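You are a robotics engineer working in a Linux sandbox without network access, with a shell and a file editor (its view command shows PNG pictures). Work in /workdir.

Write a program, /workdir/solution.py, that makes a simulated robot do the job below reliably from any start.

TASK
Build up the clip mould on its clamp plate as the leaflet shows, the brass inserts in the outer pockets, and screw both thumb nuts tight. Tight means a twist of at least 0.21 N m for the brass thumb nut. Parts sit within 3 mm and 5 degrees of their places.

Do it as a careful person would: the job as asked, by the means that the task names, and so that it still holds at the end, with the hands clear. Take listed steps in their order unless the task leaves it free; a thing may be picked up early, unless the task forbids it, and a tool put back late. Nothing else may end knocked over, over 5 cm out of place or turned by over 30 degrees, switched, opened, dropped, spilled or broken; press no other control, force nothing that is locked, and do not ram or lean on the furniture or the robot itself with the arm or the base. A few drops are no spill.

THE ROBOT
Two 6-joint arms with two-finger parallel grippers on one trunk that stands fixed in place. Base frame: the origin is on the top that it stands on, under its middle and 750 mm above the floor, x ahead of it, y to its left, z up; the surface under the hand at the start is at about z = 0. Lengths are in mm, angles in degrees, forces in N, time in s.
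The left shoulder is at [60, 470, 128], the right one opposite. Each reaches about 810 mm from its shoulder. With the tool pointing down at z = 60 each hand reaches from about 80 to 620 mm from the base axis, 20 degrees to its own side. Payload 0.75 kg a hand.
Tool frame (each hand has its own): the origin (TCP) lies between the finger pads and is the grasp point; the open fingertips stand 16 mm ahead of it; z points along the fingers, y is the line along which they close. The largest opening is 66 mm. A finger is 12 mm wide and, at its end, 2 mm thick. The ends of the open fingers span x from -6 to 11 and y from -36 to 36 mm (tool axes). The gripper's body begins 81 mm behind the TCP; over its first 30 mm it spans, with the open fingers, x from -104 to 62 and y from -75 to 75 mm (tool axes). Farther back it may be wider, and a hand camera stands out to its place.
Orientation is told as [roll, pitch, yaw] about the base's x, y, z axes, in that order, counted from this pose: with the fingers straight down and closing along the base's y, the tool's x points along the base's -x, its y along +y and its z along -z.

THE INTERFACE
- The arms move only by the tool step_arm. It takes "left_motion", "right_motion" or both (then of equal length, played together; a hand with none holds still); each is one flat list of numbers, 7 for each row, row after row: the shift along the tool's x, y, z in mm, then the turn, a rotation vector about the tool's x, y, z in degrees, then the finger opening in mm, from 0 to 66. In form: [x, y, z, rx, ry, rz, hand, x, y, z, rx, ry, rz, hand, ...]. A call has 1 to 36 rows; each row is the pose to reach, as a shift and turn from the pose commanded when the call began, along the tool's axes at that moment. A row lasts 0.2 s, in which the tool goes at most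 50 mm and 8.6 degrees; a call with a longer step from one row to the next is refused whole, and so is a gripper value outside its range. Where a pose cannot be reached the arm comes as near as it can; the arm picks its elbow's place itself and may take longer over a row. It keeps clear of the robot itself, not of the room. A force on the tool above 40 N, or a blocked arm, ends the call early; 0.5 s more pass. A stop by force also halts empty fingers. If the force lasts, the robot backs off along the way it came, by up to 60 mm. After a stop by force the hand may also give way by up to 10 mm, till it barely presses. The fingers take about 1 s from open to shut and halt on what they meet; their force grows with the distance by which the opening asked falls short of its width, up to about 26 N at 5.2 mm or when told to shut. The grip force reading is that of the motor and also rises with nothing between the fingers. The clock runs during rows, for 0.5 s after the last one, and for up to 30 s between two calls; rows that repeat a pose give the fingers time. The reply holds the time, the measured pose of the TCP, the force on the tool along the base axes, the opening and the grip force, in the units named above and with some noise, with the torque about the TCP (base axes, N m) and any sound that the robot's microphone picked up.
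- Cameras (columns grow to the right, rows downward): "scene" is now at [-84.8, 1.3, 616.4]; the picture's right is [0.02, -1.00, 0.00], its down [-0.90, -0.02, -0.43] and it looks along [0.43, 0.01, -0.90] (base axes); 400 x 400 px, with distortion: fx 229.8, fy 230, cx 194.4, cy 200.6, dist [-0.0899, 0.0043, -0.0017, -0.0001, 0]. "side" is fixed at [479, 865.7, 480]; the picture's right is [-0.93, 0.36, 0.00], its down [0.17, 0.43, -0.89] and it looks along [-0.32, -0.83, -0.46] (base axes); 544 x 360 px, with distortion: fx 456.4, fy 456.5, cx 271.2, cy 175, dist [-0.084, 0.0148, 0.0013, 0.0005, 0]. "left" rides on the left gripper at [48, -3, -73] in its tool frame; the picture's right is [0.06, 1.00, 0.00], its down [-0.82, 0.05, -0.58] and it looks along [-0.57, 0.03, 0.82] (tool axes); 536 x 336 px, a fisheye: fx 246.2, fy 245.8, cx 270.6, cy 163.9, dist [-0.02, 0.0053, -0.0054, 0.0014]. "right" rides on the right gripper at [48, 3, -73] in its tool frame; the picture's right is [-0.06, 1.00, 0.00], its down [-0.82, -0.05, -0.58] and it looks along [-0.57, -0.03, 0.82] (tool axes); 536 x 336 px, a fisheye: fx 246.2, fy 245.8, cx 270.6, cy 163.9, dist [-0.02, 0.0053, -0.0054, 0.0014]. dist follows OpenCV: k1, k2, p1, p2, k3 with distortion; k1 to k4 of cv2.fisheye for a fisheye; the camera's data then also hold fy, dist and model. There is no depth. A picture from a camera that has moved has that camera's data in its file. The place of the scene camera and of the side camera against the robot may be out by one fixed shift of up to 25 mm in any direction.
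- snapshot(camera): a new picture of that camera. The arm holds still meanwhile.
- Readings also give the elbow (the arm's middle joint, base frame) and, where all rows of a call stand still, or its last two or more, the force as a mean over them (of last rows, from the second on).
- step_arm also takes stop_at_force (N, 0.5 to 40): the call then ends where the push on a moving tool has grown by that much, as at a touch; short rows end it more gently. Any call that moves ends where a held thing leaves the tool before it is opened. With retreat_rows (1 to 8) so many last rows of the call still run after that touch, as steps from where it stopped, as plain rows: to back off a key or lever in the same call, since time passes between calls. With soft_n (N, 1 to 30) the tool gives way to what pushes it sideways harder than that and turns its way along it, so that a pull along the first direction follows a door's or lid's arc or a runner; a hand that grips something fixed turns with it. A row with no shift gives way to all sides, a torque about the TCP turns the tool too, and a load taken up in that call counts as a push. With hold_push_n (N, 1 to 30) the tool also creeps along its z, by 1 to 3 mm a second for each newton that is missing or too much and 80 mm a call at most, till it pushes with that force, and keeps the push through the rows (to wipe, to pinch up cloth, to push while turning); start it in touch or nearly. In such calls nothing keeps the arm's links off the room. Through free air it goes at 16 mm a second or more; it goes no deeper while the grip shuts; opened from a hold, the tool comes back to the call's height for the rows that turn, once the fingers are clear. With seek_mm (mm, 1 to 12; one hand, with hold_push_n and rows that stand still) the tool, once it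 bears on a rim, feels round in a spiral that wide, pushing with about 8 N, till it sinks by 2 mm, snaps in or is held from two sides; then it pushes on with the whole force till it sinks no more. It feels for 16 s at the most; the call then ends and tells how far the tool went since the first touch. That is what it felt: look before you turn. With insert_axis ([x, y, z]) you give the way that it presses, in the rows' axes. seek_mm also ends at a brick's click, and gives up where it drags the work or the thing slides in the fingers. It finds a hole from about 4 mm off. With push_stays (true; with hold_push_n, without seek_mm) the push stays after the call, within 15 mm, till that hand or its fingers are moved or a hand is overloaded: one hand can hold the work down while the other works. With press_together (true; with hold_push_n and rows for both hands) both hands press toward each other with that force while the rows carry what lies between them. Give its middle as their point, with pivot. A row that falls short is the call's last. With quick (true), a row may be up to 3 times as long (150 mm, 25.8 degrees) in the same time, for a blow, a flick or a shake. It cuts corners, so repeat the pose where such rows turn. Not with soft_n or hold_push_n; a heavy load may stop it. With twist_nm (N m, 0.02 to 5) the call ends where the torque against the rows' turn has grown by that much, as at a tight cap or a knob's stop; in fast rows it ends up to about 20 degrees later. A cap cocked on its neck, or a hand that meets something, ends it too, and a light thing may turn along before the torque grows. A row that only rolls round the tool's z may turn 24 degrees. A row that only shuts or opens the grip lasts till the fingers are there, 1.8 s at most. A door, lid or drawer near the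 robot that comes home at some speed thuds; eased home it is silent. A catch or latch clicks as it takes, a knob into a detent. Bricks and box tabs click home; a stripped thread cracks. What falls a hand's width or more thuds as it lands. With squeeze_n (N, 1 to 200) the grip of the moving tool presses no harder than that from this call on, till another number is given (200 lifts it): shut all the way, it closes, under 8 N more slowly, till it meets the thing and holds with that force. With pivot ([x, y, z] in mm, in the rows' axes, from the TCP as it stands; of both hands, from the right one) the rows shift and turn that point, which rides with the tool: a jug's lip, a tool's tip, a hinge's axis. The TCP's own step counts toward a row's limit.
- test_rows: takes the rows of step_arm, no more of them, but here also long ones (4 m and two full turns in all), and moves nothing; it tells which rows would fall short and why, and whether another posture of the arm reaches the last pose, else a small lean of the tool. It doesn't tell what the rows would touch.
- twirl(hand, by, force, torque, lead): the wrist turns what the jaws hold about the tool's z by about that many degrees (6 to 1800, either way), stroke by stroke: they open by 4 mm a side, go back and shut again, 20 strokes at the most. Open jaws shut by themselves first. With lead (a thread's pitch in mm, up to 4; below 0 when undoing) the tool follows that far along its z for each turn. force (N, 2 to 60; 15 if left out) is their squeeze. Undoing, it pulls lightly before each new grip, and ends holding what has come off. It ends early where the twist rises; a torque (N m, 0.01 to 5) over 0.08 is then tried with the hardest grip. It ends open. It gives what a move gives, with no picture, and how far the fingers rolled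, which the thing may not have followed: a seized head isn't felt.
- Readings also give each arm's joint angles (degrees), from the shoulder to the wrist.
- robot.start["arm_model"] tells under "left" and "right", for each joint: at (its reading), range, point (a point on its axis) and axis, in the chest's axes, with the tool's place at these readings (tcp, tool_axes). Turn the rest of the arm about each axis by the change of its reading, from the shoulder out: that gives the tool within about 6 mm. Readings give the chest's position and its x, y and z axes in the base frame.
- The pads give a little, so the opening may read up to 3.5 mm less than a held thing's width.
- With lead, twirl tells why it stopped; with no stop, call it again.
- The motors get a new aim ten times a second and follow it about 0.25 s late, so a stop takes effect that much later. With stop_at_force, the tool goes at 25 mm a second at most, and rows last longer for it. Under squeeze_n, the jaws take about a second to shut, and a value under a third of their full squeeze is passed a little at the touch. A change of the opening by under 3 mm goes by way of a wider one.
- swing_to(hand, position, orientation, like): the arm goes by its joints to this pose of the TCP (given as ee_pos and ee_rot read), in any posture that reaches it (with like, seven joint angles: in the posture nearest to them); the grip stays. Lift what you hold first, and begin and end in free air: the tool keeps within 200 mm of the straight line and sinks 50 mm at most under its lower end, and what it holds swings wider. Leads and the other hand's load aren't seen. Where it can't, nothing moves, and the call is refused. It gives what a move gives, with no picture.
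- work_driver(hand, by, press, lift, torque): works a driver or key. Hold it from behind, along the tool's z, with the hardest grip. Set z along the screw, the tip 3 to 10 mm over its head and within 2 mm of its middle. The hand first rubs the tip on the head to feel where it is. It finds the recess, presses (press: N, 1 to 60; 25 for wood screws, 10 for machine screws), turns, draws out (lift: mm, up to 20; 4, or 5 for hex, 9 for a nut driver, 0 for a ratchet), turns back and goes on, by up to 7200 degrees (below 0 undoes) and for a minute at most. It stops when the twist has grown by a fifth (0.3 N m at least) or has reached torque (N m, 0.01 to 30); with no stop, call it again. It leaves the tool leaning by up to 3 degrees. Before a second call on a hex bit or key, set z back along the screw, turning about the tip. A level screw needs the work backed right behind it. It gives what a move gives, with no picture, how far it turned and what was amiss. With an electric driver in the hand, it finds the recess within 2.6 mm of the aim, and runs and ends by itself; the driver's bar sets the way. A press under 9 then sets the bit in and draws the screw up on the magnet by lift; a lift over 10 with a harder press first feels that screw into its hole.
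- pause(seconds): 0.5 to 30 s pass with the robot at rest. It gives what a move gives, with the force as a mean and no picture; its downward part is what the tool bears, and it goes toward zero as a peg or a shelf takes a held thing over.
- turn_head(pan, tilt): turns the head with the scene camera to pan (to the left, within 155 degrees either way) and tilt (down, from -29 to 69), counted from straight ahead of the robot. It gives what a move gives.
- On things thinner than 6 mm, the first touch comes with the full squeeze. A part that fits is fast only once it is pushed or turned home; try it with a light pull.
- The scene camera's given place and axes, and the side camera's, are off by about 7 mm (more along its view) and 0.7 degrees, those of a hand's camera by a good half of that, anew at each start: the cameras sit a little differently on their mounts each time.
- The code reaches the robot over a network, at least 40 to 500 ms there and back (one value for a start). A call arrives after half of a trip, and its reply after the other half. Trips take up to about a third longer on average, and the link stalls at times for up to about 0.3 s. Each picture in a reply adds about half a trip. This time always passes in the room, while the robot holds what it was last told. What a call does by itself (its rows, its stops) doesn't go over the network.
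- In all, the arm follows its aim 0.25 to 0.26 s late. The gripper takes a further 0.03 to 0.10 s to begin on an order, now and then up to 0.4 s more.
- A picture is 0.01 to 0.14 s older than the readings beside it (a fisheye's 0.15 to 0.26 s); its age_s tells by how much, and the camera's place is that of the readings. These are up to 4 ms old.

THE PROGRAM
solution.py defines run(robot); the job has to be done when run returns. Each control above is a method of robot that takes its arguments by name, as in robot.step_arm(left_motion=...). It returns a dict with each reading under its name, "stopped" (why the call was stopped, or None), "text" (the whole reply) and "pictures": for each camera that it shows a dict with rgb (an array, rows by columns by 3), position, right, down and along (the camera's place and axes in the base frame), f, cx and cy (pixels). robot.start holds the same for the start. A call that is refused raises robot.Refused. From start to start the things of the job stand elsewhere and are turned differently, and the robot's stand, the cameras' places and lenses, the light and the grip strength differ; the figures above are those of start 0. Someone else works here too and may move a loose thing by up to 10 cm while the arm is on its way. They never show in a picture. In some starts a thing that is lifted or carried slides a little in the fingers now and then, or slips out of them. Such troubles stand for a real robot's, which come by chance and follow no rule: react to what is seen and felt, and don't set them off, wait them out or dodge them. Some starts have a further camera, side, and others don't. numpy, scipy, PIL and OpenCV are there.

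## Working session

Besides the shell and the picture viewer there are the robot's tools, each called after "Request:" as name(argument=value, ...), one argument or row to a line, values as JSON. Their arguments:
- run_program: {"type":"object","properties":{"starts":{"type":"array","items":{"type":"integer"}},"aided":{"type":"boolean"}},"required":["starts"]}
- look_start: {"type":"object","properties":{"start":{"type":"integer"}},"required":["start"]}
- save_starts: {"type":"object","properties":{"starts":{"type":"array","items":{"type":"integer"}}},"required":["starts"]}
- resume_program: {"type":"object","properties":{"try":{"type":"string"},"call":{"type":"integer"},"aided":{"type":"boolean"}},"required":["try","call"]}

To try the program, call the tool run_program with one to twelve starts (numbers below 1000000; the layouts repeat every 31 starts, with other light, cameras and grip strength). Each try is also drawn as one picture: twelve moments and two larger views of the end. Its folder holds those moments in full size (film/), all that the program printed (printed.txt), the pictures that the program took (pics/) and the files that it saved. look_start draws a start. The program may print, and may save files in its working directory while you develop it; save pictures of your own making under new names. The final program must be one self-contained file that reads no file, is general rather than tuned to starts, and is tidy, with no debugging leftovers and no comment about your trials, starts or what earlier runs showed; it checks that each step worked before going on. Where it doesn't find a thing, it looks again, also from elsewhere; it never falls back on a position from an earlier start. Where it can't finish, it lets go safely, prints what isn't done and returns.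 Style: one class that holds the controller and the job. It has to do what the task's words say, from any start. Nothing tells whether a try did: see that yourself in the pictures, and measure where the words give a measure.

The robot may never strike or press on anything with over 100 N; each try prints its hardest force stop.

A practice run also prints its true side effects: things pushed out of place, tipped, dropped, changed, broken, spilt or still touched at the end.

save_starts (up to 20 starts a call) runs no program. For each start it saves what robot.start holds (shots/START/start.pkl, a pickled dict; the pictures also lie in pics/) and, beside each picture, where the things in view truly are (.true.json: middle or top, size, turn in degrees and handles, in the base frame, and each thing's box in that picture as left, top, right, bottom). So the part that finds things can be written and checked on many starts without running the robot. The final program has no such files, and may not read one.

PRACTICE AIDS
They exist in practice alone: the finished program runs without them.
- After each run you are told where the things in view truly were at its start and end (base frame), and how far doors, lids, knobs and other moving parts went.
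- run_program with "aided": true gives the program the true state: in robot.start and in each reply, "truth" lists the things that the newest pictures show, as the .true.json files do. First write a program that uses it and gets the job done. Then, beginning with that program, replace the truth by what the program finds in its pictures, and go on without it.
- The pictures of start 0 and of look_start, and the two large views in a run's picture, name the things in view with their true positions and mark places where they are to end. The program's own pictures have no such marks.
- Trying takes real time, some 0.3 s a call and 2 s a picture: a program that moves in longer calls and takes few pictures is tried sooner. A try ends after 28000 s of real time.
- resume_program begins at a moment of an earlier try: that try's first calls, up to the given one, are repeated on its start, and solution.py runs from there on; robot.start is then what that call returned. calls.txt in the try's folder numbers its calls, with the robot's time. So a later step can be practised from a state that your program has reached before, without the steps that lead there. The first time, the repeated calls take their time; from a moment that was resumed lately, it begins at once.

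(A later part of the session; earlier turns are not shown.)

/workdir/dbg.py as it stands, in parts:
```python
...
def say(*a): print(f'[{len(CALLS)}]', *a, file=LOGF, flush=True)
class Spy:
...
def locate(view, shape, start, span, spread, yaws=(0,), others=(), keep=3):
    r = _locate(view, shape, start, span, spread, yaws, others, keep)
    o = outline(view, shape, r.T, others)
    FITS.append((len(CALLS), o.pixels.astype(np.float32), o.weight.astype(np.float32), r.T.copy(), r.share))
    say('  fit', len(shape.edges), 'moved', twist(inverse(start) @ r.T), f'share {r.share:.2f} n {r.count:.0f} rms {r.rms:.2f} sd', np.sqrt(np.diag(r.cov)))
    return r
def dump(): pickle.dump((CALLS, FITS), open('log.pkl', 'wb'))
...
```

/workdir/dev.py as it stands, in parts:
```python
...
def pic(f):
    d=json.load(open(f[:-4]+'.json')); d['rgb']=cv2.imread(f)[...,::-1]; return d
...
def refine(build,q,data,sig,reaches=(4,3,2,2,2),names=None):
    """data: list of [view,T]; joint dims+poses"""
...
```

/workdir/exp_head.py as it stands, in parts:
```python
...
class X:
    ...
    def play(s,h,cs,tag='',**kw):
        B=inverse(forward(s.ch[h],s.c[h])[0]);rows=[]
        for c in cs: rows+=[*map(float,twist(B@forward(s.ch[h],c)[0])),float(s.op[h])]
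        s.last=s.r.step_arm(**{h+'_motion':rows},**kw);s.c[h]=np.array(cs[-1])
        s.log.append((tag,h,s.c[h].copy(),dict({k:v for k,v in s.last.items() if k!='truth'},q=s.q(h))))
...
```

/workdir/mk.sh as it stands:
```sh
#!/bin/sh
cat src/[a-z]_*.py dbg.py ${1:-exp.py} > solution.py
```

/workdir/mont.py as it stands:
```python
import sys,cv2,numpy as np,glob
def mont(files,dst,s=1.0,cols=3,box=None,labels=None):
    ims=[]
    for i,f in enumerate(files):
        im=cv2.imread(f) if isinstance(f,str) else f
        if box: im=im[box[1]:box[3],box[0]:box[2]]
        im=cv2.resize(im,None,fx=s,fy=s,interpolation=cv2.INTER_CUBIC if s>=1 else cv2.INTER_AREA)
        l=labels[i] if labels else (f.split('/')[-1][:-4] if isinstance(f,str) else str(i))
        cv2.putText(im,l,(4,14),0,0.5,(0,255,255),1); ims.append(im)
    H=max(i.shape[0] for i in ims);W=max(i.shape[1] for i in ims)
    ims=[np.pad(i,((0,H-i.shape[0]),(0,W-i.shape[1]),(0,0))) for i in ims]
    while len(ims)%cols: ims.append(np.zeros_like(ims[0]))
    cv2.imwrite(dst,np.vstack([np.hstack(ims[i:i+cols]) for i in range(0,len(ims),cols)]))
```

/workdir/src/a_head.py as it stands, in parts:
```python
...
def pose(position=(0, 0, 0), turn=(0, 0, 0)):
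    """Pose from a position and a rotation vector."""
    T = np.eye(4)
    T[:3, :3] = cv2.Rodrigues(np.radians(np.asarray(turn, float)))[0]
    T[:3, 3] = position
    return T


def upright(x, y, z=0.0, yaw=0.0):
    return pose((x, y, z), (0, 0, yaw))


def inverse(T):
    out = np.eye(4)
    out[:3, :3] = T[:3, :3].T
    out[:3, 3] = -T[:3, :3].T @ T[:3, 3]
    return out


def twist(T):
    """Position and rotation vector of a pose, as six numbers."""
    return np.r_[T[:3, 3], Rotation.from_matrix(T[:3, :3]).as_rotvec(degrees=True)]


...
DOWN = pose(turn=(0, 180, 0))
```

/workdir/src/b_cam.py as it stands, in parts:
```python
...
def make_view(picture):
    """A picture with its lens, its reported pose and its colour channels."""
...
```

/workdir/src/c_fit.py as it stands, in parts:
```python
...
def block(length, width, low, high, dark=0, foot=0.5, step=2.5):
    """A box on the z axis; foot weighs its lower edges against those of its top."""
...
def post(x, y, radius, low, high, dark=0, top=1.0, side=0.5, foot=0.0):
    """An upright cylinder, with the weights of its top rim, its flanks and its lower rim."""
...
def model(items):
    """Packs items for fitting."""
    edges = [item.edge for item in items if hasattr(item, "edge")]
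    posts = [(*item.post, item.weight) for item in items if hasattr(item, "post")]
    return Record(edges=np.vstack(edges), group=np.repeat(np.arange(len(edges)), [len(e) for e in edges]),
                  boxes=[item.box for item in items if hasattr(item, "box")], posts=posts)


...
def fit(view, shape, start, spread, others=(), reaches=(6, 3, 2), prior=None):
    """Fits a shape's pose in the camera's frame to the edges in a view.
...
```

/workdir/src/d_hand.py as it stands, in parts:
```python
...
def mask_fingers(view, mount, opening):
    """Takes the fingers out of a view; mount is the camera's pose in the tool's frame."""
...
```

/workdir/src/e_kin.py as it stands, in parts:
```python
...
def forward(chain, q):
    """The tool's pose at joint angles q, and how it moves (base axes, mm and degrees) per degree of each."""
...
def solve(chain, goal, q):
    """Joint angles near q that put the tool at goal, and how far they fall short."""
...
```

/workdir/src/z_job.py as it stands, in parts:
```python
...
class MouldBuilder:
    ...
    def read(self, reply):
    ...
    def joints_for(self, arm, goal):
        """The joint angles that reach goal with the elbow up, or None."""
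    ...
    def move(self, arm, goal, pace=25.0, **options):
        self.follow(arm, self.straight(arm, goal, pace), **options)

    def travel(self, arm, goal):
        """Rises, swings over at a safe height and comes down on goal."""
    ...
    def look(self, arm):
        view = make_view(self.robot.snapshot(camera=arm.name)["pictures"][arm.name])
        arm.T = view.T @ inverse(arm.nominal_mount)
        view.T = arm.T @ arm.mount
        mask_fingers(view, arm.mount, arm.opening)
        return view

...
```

```bash
cd /workdir; grep -v ' fit ' runs/009_start0/dbg.txt
```

```text
[13] [ -2.57  -4.58 134.17   0.19   0.79   0.01]
[15]  read [  0.87   1.9  117.31   0.05  -0.05   0.12] seen [  1.28   3.53 117.81   0.33  -0.36   0.11] [ 0.5 -2.5  3.1] [-0.26  0.56 -0.07  0.37 -0.4  -0.21]
[20]  read [  0.02   0.54 115.86  -0.25   0.32  -0.16] seen [  0.63   0.77 116.    -0.22   0.2   -0.14] [-2.3  6.6 -2.5] [ 0.03  0.19 -0.64  0.15 -0.19  0.26]
[22]  read [ 0.99  0.07 92.64 -0.08  0.29  0.07] seen [ 1.64  1.66 92.5  -0.02  0.08  0.22] [-1.4 -1.   3.9] [-0.27  0.11  0.69 -0.11 -1.07 -0.01]
[22] CHECKPOINT a
[24] (0, 5) read [ 0.76  0.87 89.32 -0.35  0.4   0.04] seen [ 1.59  1.55 89.62 -0.27  0.34  0.09] [-7.9  7.6 -1.2] [-0.75  0.2  -0.07 -0.23 -0.75 -0.37]
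[26] (0, 10) read [ 0.56  0.91 88.74 -0.83  0.64 -0.13] seen [ 1.56  1.32 89.06 -0.69  0.49 -0.14] [-12.5  13.3  -0.5] [-1.14  0.36 -0.49 -0.61 -0.87 -0.46]
[28] (0, 20) read [ 0.39  0.69 88.53 -1.85  1.38 -0.63] seen [ 1.28  0.95 88.68 -1.97  1.08 -0.71] [-22.9  21.9   0.1] [-1.88  0.37 -0.7  -1.3  -1.86 -0.52]
[30] (0, 0) read [ 0.81 -0.79 82.02 -0.87  0.95  0.34] seen [ 0.74  0.46 82.19 -0.81  1.16  0.41] [ 1.2 -7.3  1.8] [-0.25 -0.96  0.33 -0.33 -0.78 -0.11]
[32] (0, -5) read [-0.6  -1.17 78.8  -0.53  1.46  0.53] seen [ 0.05 -0.33 78.91 -0.48  1.45  0.61] [  5.  -10.2   0.9] [ 0.06 -1.34  0.39  0.05 -0.53 -0.01]
[34] (0, -10) read [-0.57 -1.06 77.67 -0.14  1.46  0.87] seen [ 0.1  -0.31 78.11 -0.15  1.34  0.82] [  8.8 -14.1   1.2] [ 0.46 -1.58  0.64  0.42 -0.22  0.05]
[36] (0, -20) read [-1.15 -0.83 77.62  0.82  1.19  1.47] seen [ 0.1  -0.15 77.45  1.43 -1.23  1.52] [ 16.5 -19.1   0.6] [ 1.2  -1.74  0.88  1.33  0.32 -0.12]
[38] (0, 0) read [-1.4   0.77 83.65  0.27 -1.25  0.5 ] seen [-0.15  0.58 84.43  0.38 -1.78  0.27] [-4.7  8.1 -4. ] [-0.44  0.06 -0.81  0.28 -0.03 -0.32]
[40] (4, 0) read [ 1.4   1.17 86.94  0.35 -1.85  0.32] seen [ 1.98  1.67 87.11  0.47 -2.06  0.37] [-5.6 11.2 -3.5] [-0.18  0.51 -1.02  0.19 -0.16 -0.12]
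[42] (8, 0) read [ 1.79  1.21 86.56  0.11 -1.47  0.46] seen [ 1.97  1.65 86.82  0.19 -0.83  0.44] [-8.6 17.4 -1.5] [ 0.04  0.7  -1.36  0.17 -0.55  0.05]
[44] (0, 0) read [ 1.09  1.04 85.59  0.19 -1.09  0.41] seen [ 1.96  1.55 85.65  0.31 -1.18  0.32] [ 1.  -8.3 10.1] [-0.37 -0.5   0.31  0.15 -0.72 -0.21]
[46] (-4, 0) read [ 0.43  1.1  85.53  0.4  -1.62  0.31] seen [ 1.09  1.68 85.76  0.47 -1.72  0.29] [  4.  -12.6   7.4] [-0.53 -0.62  0.51  0.08 -0.24 -0.29]
[48] (-8, 0) read [-1.44  1.03 85.5   0.48 -2.01  0.16] seen [-0.82  1.74 85.66  0.42 -2.1   0.13] [  5.1 -16.9   7.4] [-0.63 -0.64  0.54  0.04  0.18 -0.25]
[50] (0, 0) read [-1.36  1.47 86.1   0.14 -1.6   0.23] seen [-0.94  1.63 86.45  0.28 -1.72  0.18] [-5.   9.1 -3.9] [-0.18  0.49 -1.07  0.05  0.28  0.1 ]
[52]  read [-0.32  1.35 89.   -0.33 -0.31  0.25] seen [ 0.06  1.48 89.62 -0.03 -0.46  0.1 ] [-4.2  9.8 -4.8] [ 0.07  0.49 -1.05  0.05  0.29 -0.24]
[54]  read [-0.13  0.73 85.04 -0.03  0.03  0.04] seen [ 0.6   1.48 85.5   0.01  0.03  0.1 ] [ 0.3 -2.2 11. ] [-0.05  0.54  0.03 -0.08 -0.49 -0.06]
[54] CHECKPOINT b
[55] clock: 68.2
left_ee_pos: [262.5, 55.8, 73.2]
left_ee_rot: [4.3, 2.8, -90.4]
left_force: [0.5, -6.7, 4.5]
left_mean force: [-0.42, -2.76, 5.54]
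left_ft_torque: [0.25, 0.16, 0.01]
left_opening: 55.6
left_grip_force: 26.3
left_joint angles: [66.1, 25.1, 0.0, 84.9, -5.4, 70.9, -22.6]
left_elbow: [133.1, 304.1, 374.0]
right_ee_pos: [246.2, -403.9, 260.0]
right_ee_rot: [0.3, -0.4, 0.0]
right_force: [1.1, -0.1, 0.7]
right_mean force: [1.64, -0.15, 1.03]
right_ft_torque: [0.0, 0.07, 0.01]
right_opening: 65.9
right_grip_force: 0.1
right_joint angles: [19.4, -30.5, 0.0, 112.3, 0.1, 97.8, 19.4]
right_elbow: [-35.1, -504.1, 416.9]
left joints allow a turn about the tool's z of: [150.0, -190.0]
the left tool went since the first touch: [-1.8, 1.1, -45.7]
chest position: [0.0, -0.1, 128.0]
chest axes: [[1.0, 0.0, 0.0], [0.0, 1.0, 0.0], [0.0, 0.0, 1.0]]
head pan, tilt: [1.0, 64.7]
[56]  read [-0.24 -3.09 40.12  0.75 -0.72 -0.13] seen [ 0.71  0.45 39.78  0.96 -1.52  0.29] [ 0.5 -6.7  4.5] [-0.36 -0.74 -6.9   0.53  8.83 -0.96]
```

```bash
cd /workdir; cat > exp.py <<'E'
def run(robot):
    b=MouldBuilder(Spy(robot));L,R=b.arms;rng=np.random.default_rng(1);D=[]
    try:
        for a,o in ((L,R),(R,L)):
            b.travel(o,pose((250,o.side*420,260))@DOWN)
            n=0
            while n<26:
                z=rng.choice([132,140,165,200,260]);yaw=rng.uniform(-180,180)
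                G=upright(268,0,z,yaw)@DOWN@pose((rng.uniform(-10,110),rng.uniform(-70,70),0))
                if n%5==4 and z>140: G=G@pose(turn=(rng.uniform(-12,12),rng.uniform(-12,12),0))
                if G[0,3]<170 or G[0,3]>370 or b.joints_for(a,G) is None: continue
                b.travel(a,G);n+=1
                for k in range(2 if n%3==0 else 1):
                    if k: b.move(a,pose(rng.uniform(-8,8,3)*(1,1,0))@a.T,hold=3)
                    T=a.T.copy();q=a.q.copy();v=b.look(a);D.append((a.name,len(CALLS),T,a.T.copy(),q,a.way.copy(),a.aim.copy(),a.centre.copy(),a.play.copy()))
            s=a.T@pose((20,20,-20));e=Rotation.from_matrix((s@DOWN)[:3,:3]).as_euler('xyz',degrees=True)
            b.read(b.robot.swing_to(hand=a.name,position=[float(x) for x in s[:3,3]],orientation=[float(x) for x in e]))
            say('swing',twist(inverse(s)@a.T),solve(a.chain,s,a.q)[0]-a.q,a.centre,a.play)
            a.aim=solve(a.chain,s,a.q)[0]
    finally: dump();pickle.dump((D,b.arms),open('D.pkl','wb'))
E
./mk.sh
```

```text
(no output)
```

Request:
run_program(
  starts=[31,62,93],
)

```text
start 31: the program crashed; ended at 138 s after 70 calls; force stops 0; side effects: none; picture: runs/010_start31/film.png
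truly, at the start (base frame, mm): blue spacer block middle [246.0, 312.0, 17.0], turned 83.0 degrees; yellow return spring middle [374.0, 81.0, 12.0], turned 87.0 degrees; thick black washer middle [442.0, -217.0, 16.0], turned -94.0 degrees; blue spacer block middle [117.0, 246.0, 17.0], turned 73.0 degrees; yellow return spring middle [192.0, 393.0, 12.0], turned -96.0 degrees; thick black washer middle [435.0, -321.0, 16.0], turned -94.0 degrees; red ejector plate middle [129.0, 45.0, 29.0], turned 103.0 degrees; pocketed core plate middle [368.0, 326.0, 9.0], turned -86.0 degrees; brass core insert middle [181.0, -134.0, 8.0], turned -84.0 degrees; black core insert middle [308.0, -179.0, 8.0], turned -106.0 degrees; black core insert middle [266.0, -273.0, 8.0], turned -105.0 degrees; brass core insert middle [290.0, -225.0, 8.0], turned -70.0 degrees; cavity cover plate middle [402.0, -76.0, 11.0], turned -166.0 degrees; copper sprue bush middle [108.0, -202.0, 12.0], turned -5.0 degrees; steel locating ring middle [450.0, -414.0, 5.0], turned 18.0 degrees; brass thumb nut middle [344.0, -357.0, 9.0], turned -37.0 degrees
truly, at the end (base frame, mm): blue spacer block middle [246.0, 312.0, 17.0], turned 83.0 degrees; yellow return spring middle [374.0, 81.0, 12.0], turned 87.0 degrees; thick black washer middle [442.0, -217.0, 16.0], turned -94.0 degrees; blue spacer block middle [117.0, 246.0, 17.0], turned 73.0 degrees; yellow return spring middle [192.0, 393.0, 12.0], turned -96.0 degrees; thick black washer middle [435.0, -321.0, 16.0], turned -94.0 degrees; red ejector plate middle [129.0, 45.0, 29.0], turned 103.0 degrees; pocketed core plate middle [368.0, 326.0, 9.0], turned -86.0 degrees; brass core insert middle [181.0, -134.0, 8.0], turned -84.0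 degrees; black core insert middle [308.0, -179.0, 8.0], turned -106.0 degrees; black core insert middle [266.0, -273.0, 8.0], turned -105.0 degrees; brass core insert middle [290.0, -225.0, 8.0], turned -70.0 degrees; cavity cover plate middle [402.0, -76.0, 11.0], turned -166.0 degrees; copper sprue bush middle [108.0, -202.0, 12.0], turned -5.0 degrees; steel locating ring middle [450.0, -414.0, 5.0], turned 18.0 degrees; brass thumb nut middle [344.0, -357.0, 9.0], turned -37.0 degrees
Traceback (most recent call last):
  File "solution.py", line 824, in run
    b.read(b.robot.swing_to(hand=a.name,position=[float(x) for x in s[:3,3]],orientation=[float(x) for x in e]))
           ~~~~~~~~~~~~~~~~^^^^^^^^^^^^^^^^^^^^^^^^^^^^^^^^^^^^^^^^^^^^^^^^^^^^^^^^^^^^^^^^^^^^^^^^^^^^^^^^^^^^
  File "solution.py", line 786, in f
    rep = getattr(s.r, n)(**kw); CALLS.append((n, kw, {k: v for k, v in rep.items() if k != 'pictures'}))
Refused: it found no way there; nothing moved

start 62: the program crashed; ended at 128 s after 70 calls; force stops 0; side effects: none; picture: runs/010_start62/film.png
truly, at the start (base frame, mm): blue spacer block middle [246.0, 312.0, 17.0], turned 83.0 degrees; yellow return spring middle [374.0, 81.0, 12.0], turned 87.0 degrees; thick black washer middle [442.0, -217.0, 16.0], turned -94.0 degrees; blue spacer block middle [117.0, 246.0, 17.0], turned 73.0 degrees; yellow return spring middle [192.0, 393.0, 12.0], turned -96.0 degrees; thick black washer middle [435.0, -321.0, 16.0], turned -94.0 degrees; red ejector plate middle [129.0, 45.0, 29.0], turned 103.0 degrees; pocketed core plate middle [368.0, 326.0, 9.0], turned -86.0 degrees; brass core insert middle [181.0, -134.0, 8.0], turned -84.0 degrees; black core insert middle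 [308.0, -179.0, 8.0], turned -106.0 degrees; black core insert middle [266.0, -273.0, 8.0], turned -105.0 degrees; brass core insert middle [290.0, -225.0, 8.0], turned -70.0 degrees; cavity cover plate middle [402.0, -76.0, 11.0], turned -166.0 degrees; copper sprue bush middle [108.0, -202.0, 12.0], turned -5.0 degrees; steel locating ring middle [450.0, -414.0, 5.0], turned 18.0 degrees; brass thumb nut middle [344.0, -357.0, 9.0], turned -37.0 degrees
truly, at the end (base frame, mm): blue spacer block middle [246.0, 312.0, 17.0], turned 83.0 degrees; yellow return spring middle [374.0, 81.0, 12.0], turned 87.0 degrees; thick black washer middle [442.0, -217.0, 16.0], turned -94.0 degrees; blue spacer block middle [117.0, 246.0, 17.0], turned 73.0 degrees; yellow return spring middle [192.0, 393.0, 12.0], turned -96.0 degrees; thick black washer middle [435.0, -321.0, 16.0], turned -94.0 degrees; red ejector plate middle [129.0, 45.0, 29.0], turned 103.0 degrees; pocketed core plate middle [368.0, 326.0, 9.0], turned -86.0 degrees; brass core insert middle [181.0, -134.0, 8.0], turned -84.0 degrees; black core insert middle [308.0, -179.0, 8.0], turned -106.0 degrees; black core insert middle [266.0, -273.0, 8.0], turned -105.0 degrees; brass core insert middle [290.0, -225.0, 8.0], turned -70.0 degrees; cavity cover plate middle [402.0, -76.0, 11.0], turned -166.0 degrees; copper sprue bush middle [108.0, -202.0, 12.0], turned -5.0 degrees; steel locating ring middle [450.0, -414.0, 5.0], turned 18.0 degrees; brass thumb nut middle [344.0, -357.0, 9.0], turned -37.0 degrees
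Traceback (most recent call last):
  File "solution.py", line 824, in run
    b.read(b.robot.swing_to(hand=a.name,position=[float(x) for x in s[:3,3]],orientation=[float(x) for x in e]))
           ~~~~~~~~~~~~~~~~^^^^^^^^^^^^^^^^^^^^^^^^^^^^^^^^^^^^^^^^^^^^^^^^^^^^^^^^^^^^^^^^^^^^^^^^^^^^^^^^^^^^
  File "solution.py", line 786, in f
    rep = getattr(s.r, n)(**kw); CALLS.append((n, kw, {k: v for k, v in rep.items() if k != 'pictures'}))
Refused: it found no way there; nothing moved

start 93: the program crashed; ended at 124 s after 70 calls; force stops 0; side effects: none; picture: runs/010_start93/film.png
truly, at the start (base frame, mm): blue spacer block middle [246.0, 312.0, 17.0], turned 83.0 degrees; yellow return spring middle [374.0, 81.0, 12.0], turned 87.0 degrees; thick black washer middle [442.0, -217.0, 16.0], turned -94.0 degrees; blue spacer block middle [117.0, 246.0, 17.0], turned 73.0 degrees; yellow return spring middle [192.0, 393.0, 12.0], turned -96.0 degrees; thick black washer middle [435.0, -321.0, 16.0], turned -94.0 degrees; red ejector plate middle [129.0, 45.0, 29.0], turned 103.0 degrees; pocketed core plate middle [368.0, 326.0, 9.0], turned -86.0 degrees; brass core insert middle [181.0, -134.0, 8.0], turned -84.0 degrees; black core insert middle [308.0, -179.0, 8.0], turned -106.0 degrees; black core insert middle [266.0, -273.0, 8.0], turned -105.0 degrees; brass core insert middle [290.0, -225.0, 8.0], turned -70.0 degrees; cavity cover plate middle [402.0, -76.0, 11.0], turned -166.0 degrees; copper sprue bush middle [108.0, -202.0, 12.0], turned -5.0 degrees; steel locating ring middle [450.0, -414.0, 5.0], turned 18.0 degrees; brass thumb nut middle [344.0, -357.0, 9.0], turned -37.0 degrees
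truly, at the end (base frame, mm): blue spacer block middle [246.0, 312.0, 17.0], turned 83.0 degrees; yellow return spring middle [374.0, 81.0, 12.0], turned 87.0 degrees; thick black washer middle [442.0, -217.0, 16.0], turned -94.0 degrees; blue spacer block middle [117.0, 246.0, 17.0], turned 73.0 degrees; yellow return spring middle [192.0, 393.0, 12.0], turned -96.0 degrees; thick black washer middle [435.0, -321.0, 16.0], turned -94.0 degrees; red ejector plate middle [129.0, 45.0, 29.0], turned 103.0 degrees; pocketed core plate middle [368.0, 326.0, 9.0], turned -86.0 degrees; brass core insert middle [181.0, -134.0, 8.0], turned -84.0 degrees; black core insert middle [308.0, -179.0, 8.0], turned -106.0 degrees; black core insert middle [266.0, -273.0, 8.0], turned -105.0 degrees; brass core insert middle [290.0, -225.0, 8.0], turned -70.0 degrees; cavity cover plate middle [402.0, -76.0, 11.0], turned -166.0 degrees; copper sprue bush middle [108.0, -202.0, 12.0], turned -5.0 degrees; steel locating ring middle [450.0, -414.0, 5.0], turned 18.0 degrees; brass thumb nut middle [344.0, -357.0, 9.0], turned -37.0 degrees
Traceback (most recent call last):
  File "solution.py", line 824, in run
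    b.read(b.robot.swing_to(hand=a.name,position=[float(x) for x in s[:3,3]],orientation=[float(x) for x in e]))
           ~~~~~~~~~~~~~~~~^^^^^^^^^^^^^^^^^^^^^^^^^^^^^^^^^^^^^^^^^^^^^^^^^^^^^^^^^^^^^^^^^^^^^^^^^^^^^^^^^^^^
  File "solution.py", line 786, in f
    rep = getattr(s.r, n)(**kw); CALLS.append((n, kw, {k: v for k, v in rep.items() if k != 'pictures'}))
Refused: it found no way there; nothing moved
```

```bash
cd /workdir; cat > an4.py <<'E'
from dev import *
def base(q):
    L,W,H,sx,sy,sr,sz,dx,dy,dr,dz,gx,gy,gr,gz,tx,tr,tz,ur,uz,lo=q
    it=block(L,W,lo,H,step=4,foot=.3)
    for a in (-1,1):
        for b in (-1,1):
            it+=post(a*sx,b*sy,sr,H,sz,-1,side=0,foot=.5)+post(a*dx,b*dy,dr,H,dz,0,foot=.3,top=.5)
        it+=post(a*gx,a*gy,gr,H,gz,0,foot=.3,top=.5)+post(a*tx,0,tr,H,tz,top=0.,foot=.3)+post(a*tx,0,ur,tz,uz)
    return model(it)
BQ=[214,90.5,16,96,34,5.1,18,66,19,3,22,29,19,4,31,66,5.8,87,4.7,112,2]
def load(run):
    D,arms=pickle.load(open(f'runs/{run}/D.pkl','rb'));arms={a.name:a for a in arms};out=[]
    for h,n,T0,T,q,way,aim,c,p in D:
        a=arms[h];v=make_view(pic(glob.glob(f'runs/{run}/pics/{n:03d}_*.png')[0]));mask_fingers(v,a.mount,65.9)
        out.append(Record(h=h,v=v,T0=T0,T=T,q=q,way=way,aim=aim,c=c,p=p,a=a))
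    return out
if __name__=='__main__':
  ALL={}
  for S in (31,62,93):
    X=load(f'010_start{S}');m=base(BQ)
    d=np.array([twist(inverse(x.T0)@x.T) for x in X]);print('cam-vs-read',d.mean(0),d.std(0))
    print('centre',np.mean([x.c for x in X[8:]],0),np.std([x.c for x in X[8:]],0),'play',X[-1].p)
    for x in X:
        best=None
        for ty in (-4,0,4):
            for tx in (-4,0,4):
                c=x.T.copy();c[:3,:3]=pose(turn=(tx,ty,0))[:3,:3]@c[:3,:3]
                r=locate(x.v,m,inverse(c@x.a.mount)@upright(266,0,0,90),(18,18,8),(10,10,10,3,3,3),yaws=(-3,0,3),keep=1)
                if best is None or r.share>best.share: best=r
                if best.share>.85: break
            if best.share>.85: break
        x.r=best
    print([round(x.r.share,2) for x in X]);ALL[S]=X
  pickle.dump(ALL,open('/tmp/all.pkl','wb'))
E
time python an4.py
```

```text
Traceback (most recent call last):
  File "/workdir/an4.py", line 20, in <module>
    X=load(f'010_start{S}');m=base(BQ)
  File "/workdir/an4.py", line 14, in load
    a=arms[h];v=make_view(pic(glob.glob(f'runs/{run}/pics/{n:03d}_*.png')[0]));mask_fingers(v,a.mount,65.9)
                              ~~~~~~~~~~~~~~~~~~~~~~~~~~~~~~~~~~~~~~~~~~~^^^
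IndexError: list index out of range

real	0m0.292s
user	0m0.408s
sys	0m0.044s
```

```bash
cd /workdir; ls runs/010_start31/pics | grep png | tr '\n' ' '; head -12 runs/010_start31/calls.txt; python -c "
import pickle
D,a=pickle.load(open('runs/010_start31/D.pkl','rb'));print([d[1] for d in D])"
```

```text
000_left.png 000_right.png 000_scene.png 000_side.png 004_left.png 006_left.png 009_left.png 011_left.png 014_left.png 016_left.png 019_left.png 021_left.png 024_left.png 026_left.png 029_left.png 031_left.png 034_left.png 036_left.png 039_left.png 041_left.png 044_left.png 047_left.png 049_left.png 052_left.png 054_left.png 057_left.png 059_left.png 062_left.png 065_left.png 067_left.png 070_left.png 072_left.png 074_left.png 077_left.png 079_left.png 082_left.png 084_left.png 087_left.png 1 4.0 s step_arm
2 7.1 s step_arm
3 7.3 s snapshot
4 11.6 s step_arm
5 11.8 s snapshot
6 13.7 s step_arm
7 14.0 s snapshot
8 15.8 s step_arm
9 16.0 s snapshot
10 21.5 s step_arm
11 21.7 s snapshot
12 24.3 s step_arm
[3, 5, 7, 9, 11, 13, 15, 17, 19, 21, 23, 25, 27, 29, 31, 33, 35, 37, 39, 41, 43, 45, 47, 49, 51, 53, 55, 57, 59, 61, 63, 65, 67, 69]
```

```bash
cd /workdir; sed -i "s|for h,n,T0,T,q,way,aim,c,p in D:|fs=sorted(glob.glob(f'runs/{run}/pics/*.png'))[-len(D):]\n    for f,(h,n,T0,T,q,way,aim,c,p) in zip(fs,D):|; s|pic(glob.glob(f'runs/{run}/pics/{n:03d}_\*.png')\[0\])|pic(f)|" an4.py; time python an4.py
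cat > an5.py <<'E'
from an4 import *
ALL=pickle.load(open('/tmp/all.pkl','rb'))
q=BQ
for S,X in ALL.items():
    data=[[x.v,x.r.T] for x in X if x.r.share>.75][:22]
    q=refine(base,BQ,data,[3,3,.01]+[3]*12+[.01,2,10,2,3,3],reaches=(3,2,2),names='L W H sx sy sr sz dx dy dr dz gx gy gr gz tx tr tz ur uz lo')
E
time python an5.py
```

```text
cam-vs-read [ 0.18  0.    0.13  0.08 -0.06 -0.02] [0.42 0.27 0.15 0.06 0.06 0.03]
centre [-0.11 -0.99 -0.13  0.25 -0.18 -0.09] [0.1  0.32 0.35 0.09 0.25 0.17] play [0.11 0.95 0.26 0.08 0.11 0.27]
[np.float64(0.91), np.float64(0.93), np.float64(0.91), np.float64(0.89), np.float64(0.9), np.float64(0.9), np.float64(0.87), np.float64(0.89), np.float64(0.82), np.float64(0.86), np.float64(0.88), np.float64(0.93), np.float64(0.87), np.float64(0.89), np.float64(0.88), np.float64(0.89), np.float64(0.85), np.float64(0.83), np.float64(0.81), np.float64(0.84), np.float64(0.86), np.float64(0.85), np.float64(0.86), np.float64(0.84), np.float64(0.89), np.float64(0.91), np.float64(0.85), np.float64(0.87), np.float64(0.88), np.float64(0.87), np.float64(0.96), np.float64(0.95), np.float64(0.87), np.float64(0.93)]
cam-vs-read [-0.33  0.19 -0.38 -0.05 -0.07  0.04] [0.45 0.36 0.15 0.08 0.09 0.03]
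centre [-0.12 -0.86 -0.12  0.26 -0.16 -0.13] [0.09 0.22 0.22 0.09 0.2  0.11] play [0.12 1.19 0.57 0.08 0.33 0.15]
[np.float64(0.9), np.float64(0.91), np.float64(0.88), np.float64(0.87), np.float64(0.9), np.float64(0.91), np.float64(0.89), np.float64(0.88), np.float64(0.8), np.float64(0.86), np.float64(0.93), np.float64(0.91), np.float64(0.85), np.float64(0.87), np.float64(0.9), np.float64(0.87), np.float64(0.88), np.float64(0.79), np.float64(0.78), np.float64(0.77), np.float64(0.89), np.float64(0.89), np.float64(0.79), np.float64(0.83), np.float64(0.94), np.float64(0.9), np.float64(0.88), np.float64(0.87), np.float64(0.89), np.float64(0.93), np.float64(0.91), np.float64(0.93), np.float64(0.87), np.float64(0.92)]
cam-vs-read [-0.01  0.64  0.08 -0.17 -0.01 -0.05] [0.45 0.51 0.18 0.12 0.1  0.03]
centre [-0.06 -0.89  0.11  0.21 -0.38  0.02] [0.1  0.41 0.78 0.05 0.39 0.16] play [0.1  0.93 0.36 0.06 0.16 0.15]
[np.float64(0.87), np.float64(0.92), np.float64(0.9), np.float64(0.87), np.float64(0.89), np.float64(0.89), np.float64(0.89), np.float64(0.89), np.float64(0.8), np.float64(0.86), np.float64(0.86), np.float64(0.88), np.float64(0.88), np.float64(0.9), np.float64(0.89), np.float64(0.91), np.float64(0.86), np.float64(0.85), np.float64(0.84), np.float64(0.83), np.float64(0.86), np.float64(0.89), np.float64(0.85), np.float64(0.84), np.float64(0.89), np.float64(0.89), np.float64(0.88), np.float64(0.85), np.float64(0.9), np.float64(0.87), np.float64(0.93), np.float64(0.92), np.float64(0.92), np.float64(0.92)]
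L=214.41(0.13)  W=90.98(0.06)  H=16.00(0.01)  sx=95.89(0.06)  sy=33.95(0.03)  sr=5.19(0.02)  sz=18.69(0.07)  dx=66.22(0.07)  dy=19.04(0.06)  dr=3.10(0.04)  dz=21.99(0.21)  gx=29.15(0.06)  gy=19.03(0.05)  gr=3.86(0.04)  gz=32.09(0.20)  tx=66.00(0.01)  tr=5.84(0.02)  tz=86.95(10.00)  ur=4.66(0.02)  uz=112.34(0.12)  lo=1.59(0.28) rms 0.13712722300059196
L=214.70(0.12)  W=91.20(0.06)  H=16.00(0.01)  sx=95.95(0.05)  sy=33.97(0.03)  sr=5.12(0.02)  sz=18.85(0.07)  dx=66.53(0.07)  dy=19.19(0.06)  dr=2.97(0.05)  dz=21.99(0.22)  gx=29.16(0.06)  gy=19.05(0.05)  gr=3.76(0.04)  gz=32.40(0.22)  tx=66.00(0.01)  tr=5.73(0.02)  tz=87.02(10.00)  ur=4.68(0.02)  uz=112.62(0.12)  lo=1.73(0.28) rms 0.13697368559678536
L=214.45(0.12)  W=90.94(0.06)  H=16.00(0.01)  sx=95.92(0.06)  sy=33.95(0.03)  sr=5.20(0.02)  sz=18.67(0.07)  dx=66.29(0.07)  dy=19.02(0.06)  dr=3.08(0.04)  dz=21.84(0.22)  gx=29.15(0.05)  gy=18.95(0.05)  gr=3.82(0.04)  gz=32.17(0.20)  tx=66.00(0.01)  tr=5.83(0.02)  tz=86.91(10.00)  ur=4.66(0.02)  uz=112.25(0.12)  lo=1.25(0.31) rms 0.1380329987647376
real	1m23.879s
user	2m1.633s
sys	0m4.420s

real	1m6.472s
user	1m7.019s
sys	0m0.552s
```

```bash
cd /workdir; cat > an6.py <<'E'
from an4 import *
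from scipy.optimize import least_squares
ALL=pickle.load(open('/tmp/all.pkl','rb'))
Q=[214.5,91,16,96,34,5.15,18.7,66,19,3.05,22,29,19,3.85,32,66,5.8,87,4.67,112.3,1.6];m=base(Q)
for S,X in ALL.items():
    d=np.array([x.T[:3,3]-x.T0[:3,3] for x in X]);A=np.vstack([np.c_[np.eye(3),x.T0[:3,:3]] for x in X]);s=np.linalg.lstsq(A,d.ravel(),rcond=None)[0];print(S,'cam-read base',s,(A@s-d.ravel()).std())
    for x in X: x.r=fit(x.v,m,x.r.T,(10,10,10,5,5,5),reaches=(3,2));x.Wt=np.linalg.cholesky(np.linalg.inv(x.r.cov+np.diag([.1,.1,.1,.03,.03,.03])**2)).T
    ch=X[0].a.chain;M=X[0].a.mount
    for x in X:
        T,J=forward(ch,x.q);x.J=J;x.F=T
    def run(name,feat,n,sig):
        def res(p,raw=False):
            W=upright(p[0],p[1],0,p[2]);Mm=M@pose(p[3:6],p[6:9]);out=[]
            for x in X:
                T=feat(x,p[9:])
                e=twist(inverse(x.r.T)@inverse(T@Mm)@W)
                out.append(np.r_[twist(inverse(T)@W@inverse(x.r.T)@inverse(Mm))] if raw else x.Wt@e)
            return np.array(out) if raw else np.r_[np.ravel(out),p[3:6]/1,p[6:9]/.5,p[9:]/sig]
        p=least_squares(res,np.r_[266,0,90,np.zeros(6+n)],loss='soft_l1',f_scale=3).x;r=res(p,True)
        print(' ',name,'res',r.std(0),'W',p[:3],'M',p[3:9]);print('      ',p[9:]);return r
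    def rigid(x,p): return pose(p[:3],p[3:])@x.T0
    def about(x,p):
        T=x.T0.copy();T[:3,:3]=pose(turn=p[3:])[:3,:3]@T[:3,:3];T[:3,3]+=p[:3];return T
    def joints(x,q): return forward(ch,x.q+q)[0]@inverse(x.F)@x.T0
    grav=lambda x: x.J[2]/8.
    run('rigid',rigid,6,100);run('about tcp',about,6,100)
    run('offsets',lambda x,p:joints(x,p),6,5)
    run('offsets+sag',lambda x,p:joints(x,p[:6]+p[6:12]*grav(x)),12,5)
    r=run('offsets+sag+play',lambda x,p:joints(x,p[:6]+p[6:12]*grav(x)+p[12:]*x.way),18,5)
    r=run('offsets+sag+play+z',lambda x,p:pose(p[18:])@joints(x,p[:6]+p[6:12]*grav(x)+p[12:18]*x.way),21,5)
E
time python an6.py
```

```text
31 cam-read base [ 0.33  0.35  0.46  0.15 -0.18  0.6 ] 0.1528083429301176
  rigid res [2.33 1.67 3.34 0.4  0.65 0.32] W [273.01  -3.83  91.01] M [-1.18  6.86 -7.59 -0.12  0.37 -0.02]
       [ 0.9   0.05  8.71 -0.26  3.19  0.63]
  about tcp res [2.07 1.4  1.36 0.48 0.65 0.31] W [262.67  -7.16  90.27] M [ 1.86 -0.3   1.12 -0.3  -1.78  2.91]
       [0.51 0.32 5.44 0.08 3.25 3.54]
  offsets res [1.82 1.02 1.29 0.39 0.63 0.12] W [250.83  -5.61  88.82] M [-0.26  0.04  1.06 -0.13  0.04  0.06]
       [-0.   -0.52 -0.08  2.7   1.79 -1.27]
  offsets+sag res [1.79 1.03 1.27 0.39 0.63 0.12] W [250.7   -5.55  88.85] M [-0.29  0.33  0.6  -0.13  0.04  0.06]
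       [ 0.   -0.65  0.85  2.73  1.69 -1.24  0.   -0.11  1.24  0.68 -0.59 -0.03]
  offsets+sag+play res [1.8  1.03 1.26 0.38 0.63 0.12] W [250.79  -5.52  88.86] M [-0.27  0.38  0.56 -0.13  0.03  0.07]
       [-0.01 -0.73  0.88  2.73  1.68 -1.23  0.   -0.18  1.28  0.27 -0.77 -0.04  0.    0.    0.01  0.02  0.01 -0.01]
  offsets+sag+play+z res [1.8  1.02 1.26 0.38 0.63 0.12] W [250.73  -5.49  88.85] M [-0.27  0.69  0.13 -0.13  0.03  0.07]
       [-0.   -0.76  0.86  2.73  1.7  -1.23  0.   -0.2   1.25  0.44 -0.55 -0.04  0.    0.    0.01  0.02  0.01 -0.01  0.    0.   -0.7 ]
62 cam-read base [-0.52 -0.28  0.31 -0.36  0.43 -0.08] 0.13471039256964465
  rigid res [1.78 1.61 2.97 0.25 0.29 0.32] W [270.87   1.6   92.29] M [-1.28  5.35 -6.09 -0.12  0.4  -0.13]
       [-1.24  0.06 11.39 -0.27  3.3   1.77]
  about tcp res [1.29 0.99 0.98 0.24 0.35 0.32] W [263.07  -7.55  90.27] M [ 1.79  0.    0.99 -0.26 -1.68  2.74]
       [ 1.16 -0.1   5.1   0.11  3.31  3.3 ]
  offsets res [1.3  0.65 0.8  0.22 0.4  0.11] W [250.64  -5.63  88.82] M [-0.13  0.21  0.68 -0.1  -0.01  0.04]
       [-0.02 -0.44 -0.13  2.76  1.82 -1.3 ]
  offsets+sag res [1.26 0.66 0.79 0.22 0.39 0.11] W [250.43  -5.77  88.83] M [-0.16  0.56  0.14 -0.1  -0.01  0.05]
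       [ 0.   -0.34  0.92  2.78  1.72 -1.27 -0.    0.07  1.47  0.41 -0.67 -0.05]
  offsets+sag+play res [1.26 0.65 0.77 0.22 0.38 0.11] W [250.53  -5.74  88.83] M [-0.17  0.59  0.1  -0.1  -0.01  0.05]
       [-0.01 -0.36  0.93  2.78  1.72 -1.28 -0.    0.05  1.48  0.39 -0.88 -0.05 -0.   -0.    0.01  0.    0.02  0.  ]
  offsets+sag+play+z res [1.26 0.65 0.77 0.22 0.38 0.11] W [250.46  -5.76  88.82] M [-0.17  0.61  0.08 -0.1  -0.01  0.05]
       [-0.   -0.36  0.93  2.78  1.72 -1.28  0.    0.05  1.48  0.4  -0.87 -0.05 -0.   -0.    0.01  0.    0.02  0.    0.    0.   -0.04]
93 cam-read base [ 0.41 -0.55  0.82  0.27  0.65  0.89] 0.16298239811446164
  rigid res [3.69 2.38 3.77 0.66 1.25 0.32] W [269.89   0.32  91.51] M [-0.72  6.62 -7.26 -0.06  0.24  0.03]
       [-2.23  1.32  9.47 -0.24  3.23  1.24]
  about tcp res [3.55 2.09 1.98 0.81 1.22 0.31] W [262.35  -7.86  89.98] M [ 1.67  0.26  0.9  -0.25 -1.64  2.63]
       [ 0.44 -0.5   4.98  0.16  3.32  2.92]
  offsets res [3.18 1.76 1.97 0.66 1.16 0.12] W [250.87  -5.82  88.69] M [-0.06  0.63  0.6  -0.05  0.03  0.01]
       [ 0.   -0.37 -0.21  2.72  1.84 -1.44]
  offsets+sag res [3.17 1.76 1.95 0.66 1.17 0.12] W [250.61  -5.45  88.73] M [-0.08  0.7   0.39 -0.06  0.03  0.02]
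       [ 0.   -0.7   0.82  2.74  1.75 -1.4  -0.   -0.22  1.28  0.15 -0.48 -0.06]
  offsets+sag+play res [3.18 1.76 1.93 0.65 1.17 0.12] W [250.67  -5.5   88.74] M [-0.08  0.7   0.4  -0.06  0.03  0.02]
       [-0.   -0.72  0.72  2.74  1.77 -1.39  0.   -0.26  1.2   0.03 -0.78 -0.06 -0.    0.    0.03  0.    0.02 -0.  ]
  offsets+sag+play+z res [3.16 1.74 1.94 0.65 1.17 0.12] W [250.61  -5.46  88.73] M [-0.08  1.14 -0.23 -0.06  0.03  0.02]
       [ 0.01 -0.76  0.68  2.74  1.8  -1.39  0.   -0.28  1.13  0.25 -0.46 -0.06 -0.    0.    0.02  0.    0.02 -0.   -0.   -0.   -0.97]
real	0m47.656s
user	0m47.254s
sys	0m0.556s
```

```bash
cd /workdir; cat > an7.py <<'E'
from an4 import *
ALL=pickle.load(open('/tmp/all.pkl','rb'))
Q=[214.5,91,16,96,34,5.15,18.7,66,19,3.05,22,29,19,3.85,32,66,5.8,87,4.67,112.3,1.6];m=base(Q)
rows={}
for S,X in ALL.items():
    ch=X[0].a.chain;M=X[0].a.mount
    for i,x in enumerate(X):
        x.r=fit(x.v,m,x.r.T,(10,10,10,5,5,5),reaches=(3,2))
        true=upright(265.5,0,0,90.3)@inverse(x.r.T)@inverse(M)
        x.dq=solve(ch,true@inverse(x.T0)@forward(ch,x.q)[0],x.q)[0]-x.q
        rows.setdefault(i,[]).append(x)
for i in sorted(rows,key=lambda i:rows[i][0].q[5]):
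    r=rows[i];print(i,r[0].q.round(0),r[0].way.astype(int),*[x.dq.round(1) for x in r])
E
time python an7.py
```

```text
28 [  61.   33.   57.    0.   89. -132.] [-1 -1  1 -1 -1 -1] [-2.2  0.2 -0.8  3.6  2.3 -2. ] [-2.  -0.1 -0.4  3.3  1.9 -1.9] [-2.2  0.1 -0.8  3.6  2.2 -1.9]
33 [  58.   50.   16.   -0.  114. -127.] [-1  1 -1  1  1 -1] [-2.1 -0.9  1.4  3.4  1.  -1.4] [-1.9 -2.8  5.   3.1 -0.9 -1.6] [-2.1  0.2 -0.9  3.5  2.3 -1.4]
26 [ 61.  23.  70.   0.  87. -92.] [ 1  1 -1 -1  1 -1] [ 0.3 -2.8  2.4  0.1 -0.3  0.4] [-1.8 -0.2 -0.4  2.9  1.9 -1.7] [ 1.9 -3.3  2.6 -2.  -0.5  2. ]
27 [ 61.  22.  71.   0.  87. -91.] [ 1 -1  1  1 -1  1] [-1.9 -0.3 -0.3  3.   1.8 -1.9] [-1.9 -0.1 -0.6  3.   2.1 -1.8] [ 1.5 -2.7  2.  -1.5 -0.1  1.7]
29 [ 59.  18.  72.  -0.  90. -76.] [-1 -1  1 -1 -1  1] [-0.8 -1.   0.3  1.7  1.3 -0.7] [-2.  -0.2 -0.3  3.   1.7 -1.8] [ 0.1 -2.2  1.7  0.5  0.3  0.2]
24 [ 65.  25.  67.   0.  88. -75.] [-1 -1  1 -1 -1 -1] [-1.5 -0.7  0.2  2.5  1.4 -1.4] [-2.4 -0.2 -0.3  3.7  1.9 -2.2] [-0.2 -1.8  1.9  0.7  0.   0. ]
15 [ 64.  25.  72.   0.  83. -57.] [-1  1 -1  1  1 -1] [-2.  -0.6  0.2  3.3  1.3 -2. ] [-2.1 -0.5  0.2  3.3  1.4 -2.1] [-1.8 -0.  -0.7  2.9  2.1 -1.7]
14 [ 64.  24.  74.   0.  82. -56.] [-1  1  1 -1 -1 -1] [-1.9 -0.1 -0.5  3.1  1.9 -1.9] [-2.  -0.5  0.2  3.2  1.3 -1.9] [-2.2 -0.2 -0.4  3.5  1.9 -2.2]
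4 [ 61.  35.  54.   0.  90. -45.] [-1 -1  1  1 -1 -1] [-1.8 -0.  -0.8  3.   2.1 -1.6] [-1.8  0.  -0.8  2.9  2.1 -1.6] [-1.8  0.1 -0.9  2.9  2.2 -1.6]
5 [ 54.  36.  51.   8. 104. -24.] [-1  1  1  1  1  1] [-1.7  0.  -0.7  2.8  2.  -1.5] [-1.8  0.  -0.7  2.7  2.  -1.5] [-1.8  0.1 -0.8  2.7  2.1 -1.5]
20 [ 71.  23.  64.   0.  93. -21.] [ 1  1 -1 -1  1 -1] [-2.1 -0.3 -0.4  3.1  1.8 -1.8] [-2.  -0.2 -0.5  3.   1.9 -1.8] [-1.9 -0.1 -0.6  2.9  1.9 -1.7]
6 [ 59.  36.  52.   0.  91. -21.] [ 1 -1  1 -1 -1  1] [-1.3 -0.  -1.2  2.   2.5 -1.1] [-1.8  0.4 -1.6  2.8  2.7 -1.6] [-1.8  0.6 -1.9  2.8  2.9 -1.7]
7 [ 59.  37.  50.   0.  92. -21.] [ 1  1 -1  1  1  1] [-1.8  0.6 -2.   2.9  2.9 -1.6] [-1.3  0.3 -1.6  2.2  2.8 -1.2] [-1.7  0.7 -2.1  2.7  3.  -1.6]
11 [ 63.  29.  60.   0.  91. -16.] [-1 -1  1  1 -1 -1] [-1.7 -0.4 -0.2  2.6  1.7 -1.4] [-1.8 -0.  -0.8  2.8  2.1 -1.5] [-2.  -0.3 -0.2  3.   1.7 -1.7]
10 [ 64.  30.  58.  -0.  92. -15.] [-1 -1  1 -1 -1 -1] [-1.8 -0.5 -0.1  2.8  1.5 -1.4] [-1.8 -0.5 -0.1  2.7  1.6 -1.5] [-1.9 -0.3 -0.2  3.   1.7 -1.7]
16 [ 71.  21.  74.  -0.  86. -15.] [ 1 -1  1 -1 -1  1] [-1.8 -1.   1.1  2.7  0.5 -1.7] [-2.1 -0.2 -0.4  3.1  1.8 -1.9] [-1.8 -0.8  0.8  2.7  0.8 -1.7]
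25 [ 58.  22.  79.   0.  80. -10.] [-1  1  1 -1 -1  1] [-1.9 -0.4 -0.2  3.   1.5 -1.9] [-1.9 -0.2 -0.5  3.   1.8 -1.9] [-1.8 -0.2 -0.5  2.8  1.8 -1.7]
0 [61. 25. 68. -0. 88. -7.] [ 1  1 -1 -1 -1 -1] [-1.8 -0.5 -0.   2.8  1.4 -1.5] [-1.8 -0.3 -0.2  2.8  1.6 -1.6] [-1.8 -0.4 -0.2  2.8  1.6 -1.6]
21 [65. 23. 75.  0. 82. 21.] [-1  1  1 -1 -1  1] [-1.4 -0.6  0.4  2.2  1.1 -1.3] [-1.4 -0.5  0.1  2.2  1.3 -1.3] [-1.8 -0.2 -0.4  2.8  1.8 -1.8]
31 [ 62.  26.  48.   0. 107.  23.] [-1 -1  1 -1 -1 -1] [-2.1  1.6 -3.4  2.9  3.7 -1.7] [-1.8  0.9 -2.5  2.6  3.1 -1.5] [-1.7  0.7 -2.1  2.5  2.9 -1.4]
30 [ 62.  28.  44.  -0. 109.  23.] [ 1  1 -1 -1  1  1] [-1.9 -0.6  0.2  2.7  1.3 -1.6] [-1.8  1.2 -2.9  2.6  3.4 -1.4] [-1.5  0.6 -2.   2.3  2.8 -1.2]
19 [71. 10. 89.  2. 73. 47.] [ 1  1 -1  1  1  1] [-2.4 -0.1 -0.4  3.2  1.9 -2.3] [-2.5 -0.1 -0.4  3.5  1.9 -2.6] [-2.5 -0.1 -0.4  3.4  1.9 -2.4]
18 [72.  9. 90.  2. 73. 47.] [ 1 -1  1  1 -1 -1] [-2.4  0.  -0.6  3.2  2.1 -2.3] [-2.4 -0.  -0.5  3.4  2.  -2.5] [-2.4 -0.1 -0.5  3.3  1.9 -2.4]
12 [ 81.  23.  52. -11.  99.  73.] [ 1 -1  1 -1 -1  1] [-2.5 -0.2 -0.7  3.2  2.  -2.1] [-2.6  0.1 -1.2  3.3  2.4 -2.2] [-2.6 -0.2 -0.8  3.4  2.1 -2.1]
32 [71. 28. 44. -5. 96. 78.] [ 1  1 -1 -1 -1  1] [-2.3 -0.5 -0.1  3.2  1.7 -1.8] [-2.2 -0.5 -0.1  3.2  1.7 -1.8] [-2.2 -0.2 -0.6  3.1  2.  -1.8]
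2 [69. 22. 71. -0. 86. 82.] [ 1 -1  1 -1 -1 -1] [-2.1 -0.3 -0.3  2.9  1.9 -2.1] [-2.2 -0.3 -0.2  3.1  1.9 -2.1] [-2.2 -0.3 -0.3  3.   1.9 -2.1]
1 [65. 25. 71.  0. 84. 83.] [ 1  1  1  1 -1  1] [-1.9 -0.4 -0.2  2.7  1.7 -1.8] [-1.9 -0.4 -0.2  2.8  1.8 -1.9] [-1.9 -0.3 -0.4  2.7  1.9 -1.8]
3 [69. 22. 72. -0. 86. 83.] [ 1 -1  1 -1 -1  1] [-2.1 -0.4 -0.1  3.   1.7 -2.1] [-2.2 -0.3 -0.2  3.1  1.8 -2.2] [-2.1 -0.3 -0.3  3.   1.9 -2. ]
22 [ 77.  30.  58.   0.  91. 108.] [ 1  1 -1 -1  1  1] [-2.3 -0.8  0.4  3.2  1.5 -2.2] [-2.6 -1.1  0.6  3.7  1.4 -2.7] [-2.1  0.4 -1.5  3.   2.8 -1.8]
23 [ 77.  30.  58.   0.  91. 108.] [ 1  1 -1 -1  1  1] [-2.3 -1.2  1.1  3.3  1.  -2.4] [-2.4 -1.2  0.9  3.4  1.2 -2.4] [-2.2  0.3 -1.4  3.1  2.7 -1.9]
17 [ 71.  30.  65.   0.  85. 119.] [ 1  1  1  1 -1  1] [-2.  -0.2 -0.4  3.   2.1 -1.9] [-2.1 -0.  -0.7  3.1  2.3 -2. ] [-2.  -0.  -0.7  3.   2.3 -1.8]
8 [ 75.  45.  40.  -0.  96. 126.] [ 1 -1  1 -1 -1  1] [-1.5  0.6 -1.7  2.2  2.9 -1.2] [-1.8 -0.1 -0.7  2.8  2.1 -1.6] [-1.7  0.3 -1.3  2.6  2.6 -1.4]
13 [ 70.  28.  54.   0.  97. 128.] [-1  1  1  1 -1  1] [-2.  -0.5 -0.1  2.9  2.  -1.9] [-2.1 -0.6 -0.   3.   1.8 -2. ] [-2.1 -0.4 -0.2  3.   2.  -1.8]
9 [ 71.  31.  62.   0.  87. 162.] [-1  1  1  1 -1  1] [-2.  -0.6  0.2  3.1  1.8 -2. ] [-2.1 -0.8  0.4  3.2  1.5 -2. ] [-2.1 -1.   0.8  3.3  1.2 -1.9]
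real	0m4.516s
user	0m4.059s
sys	0m0.617s
```

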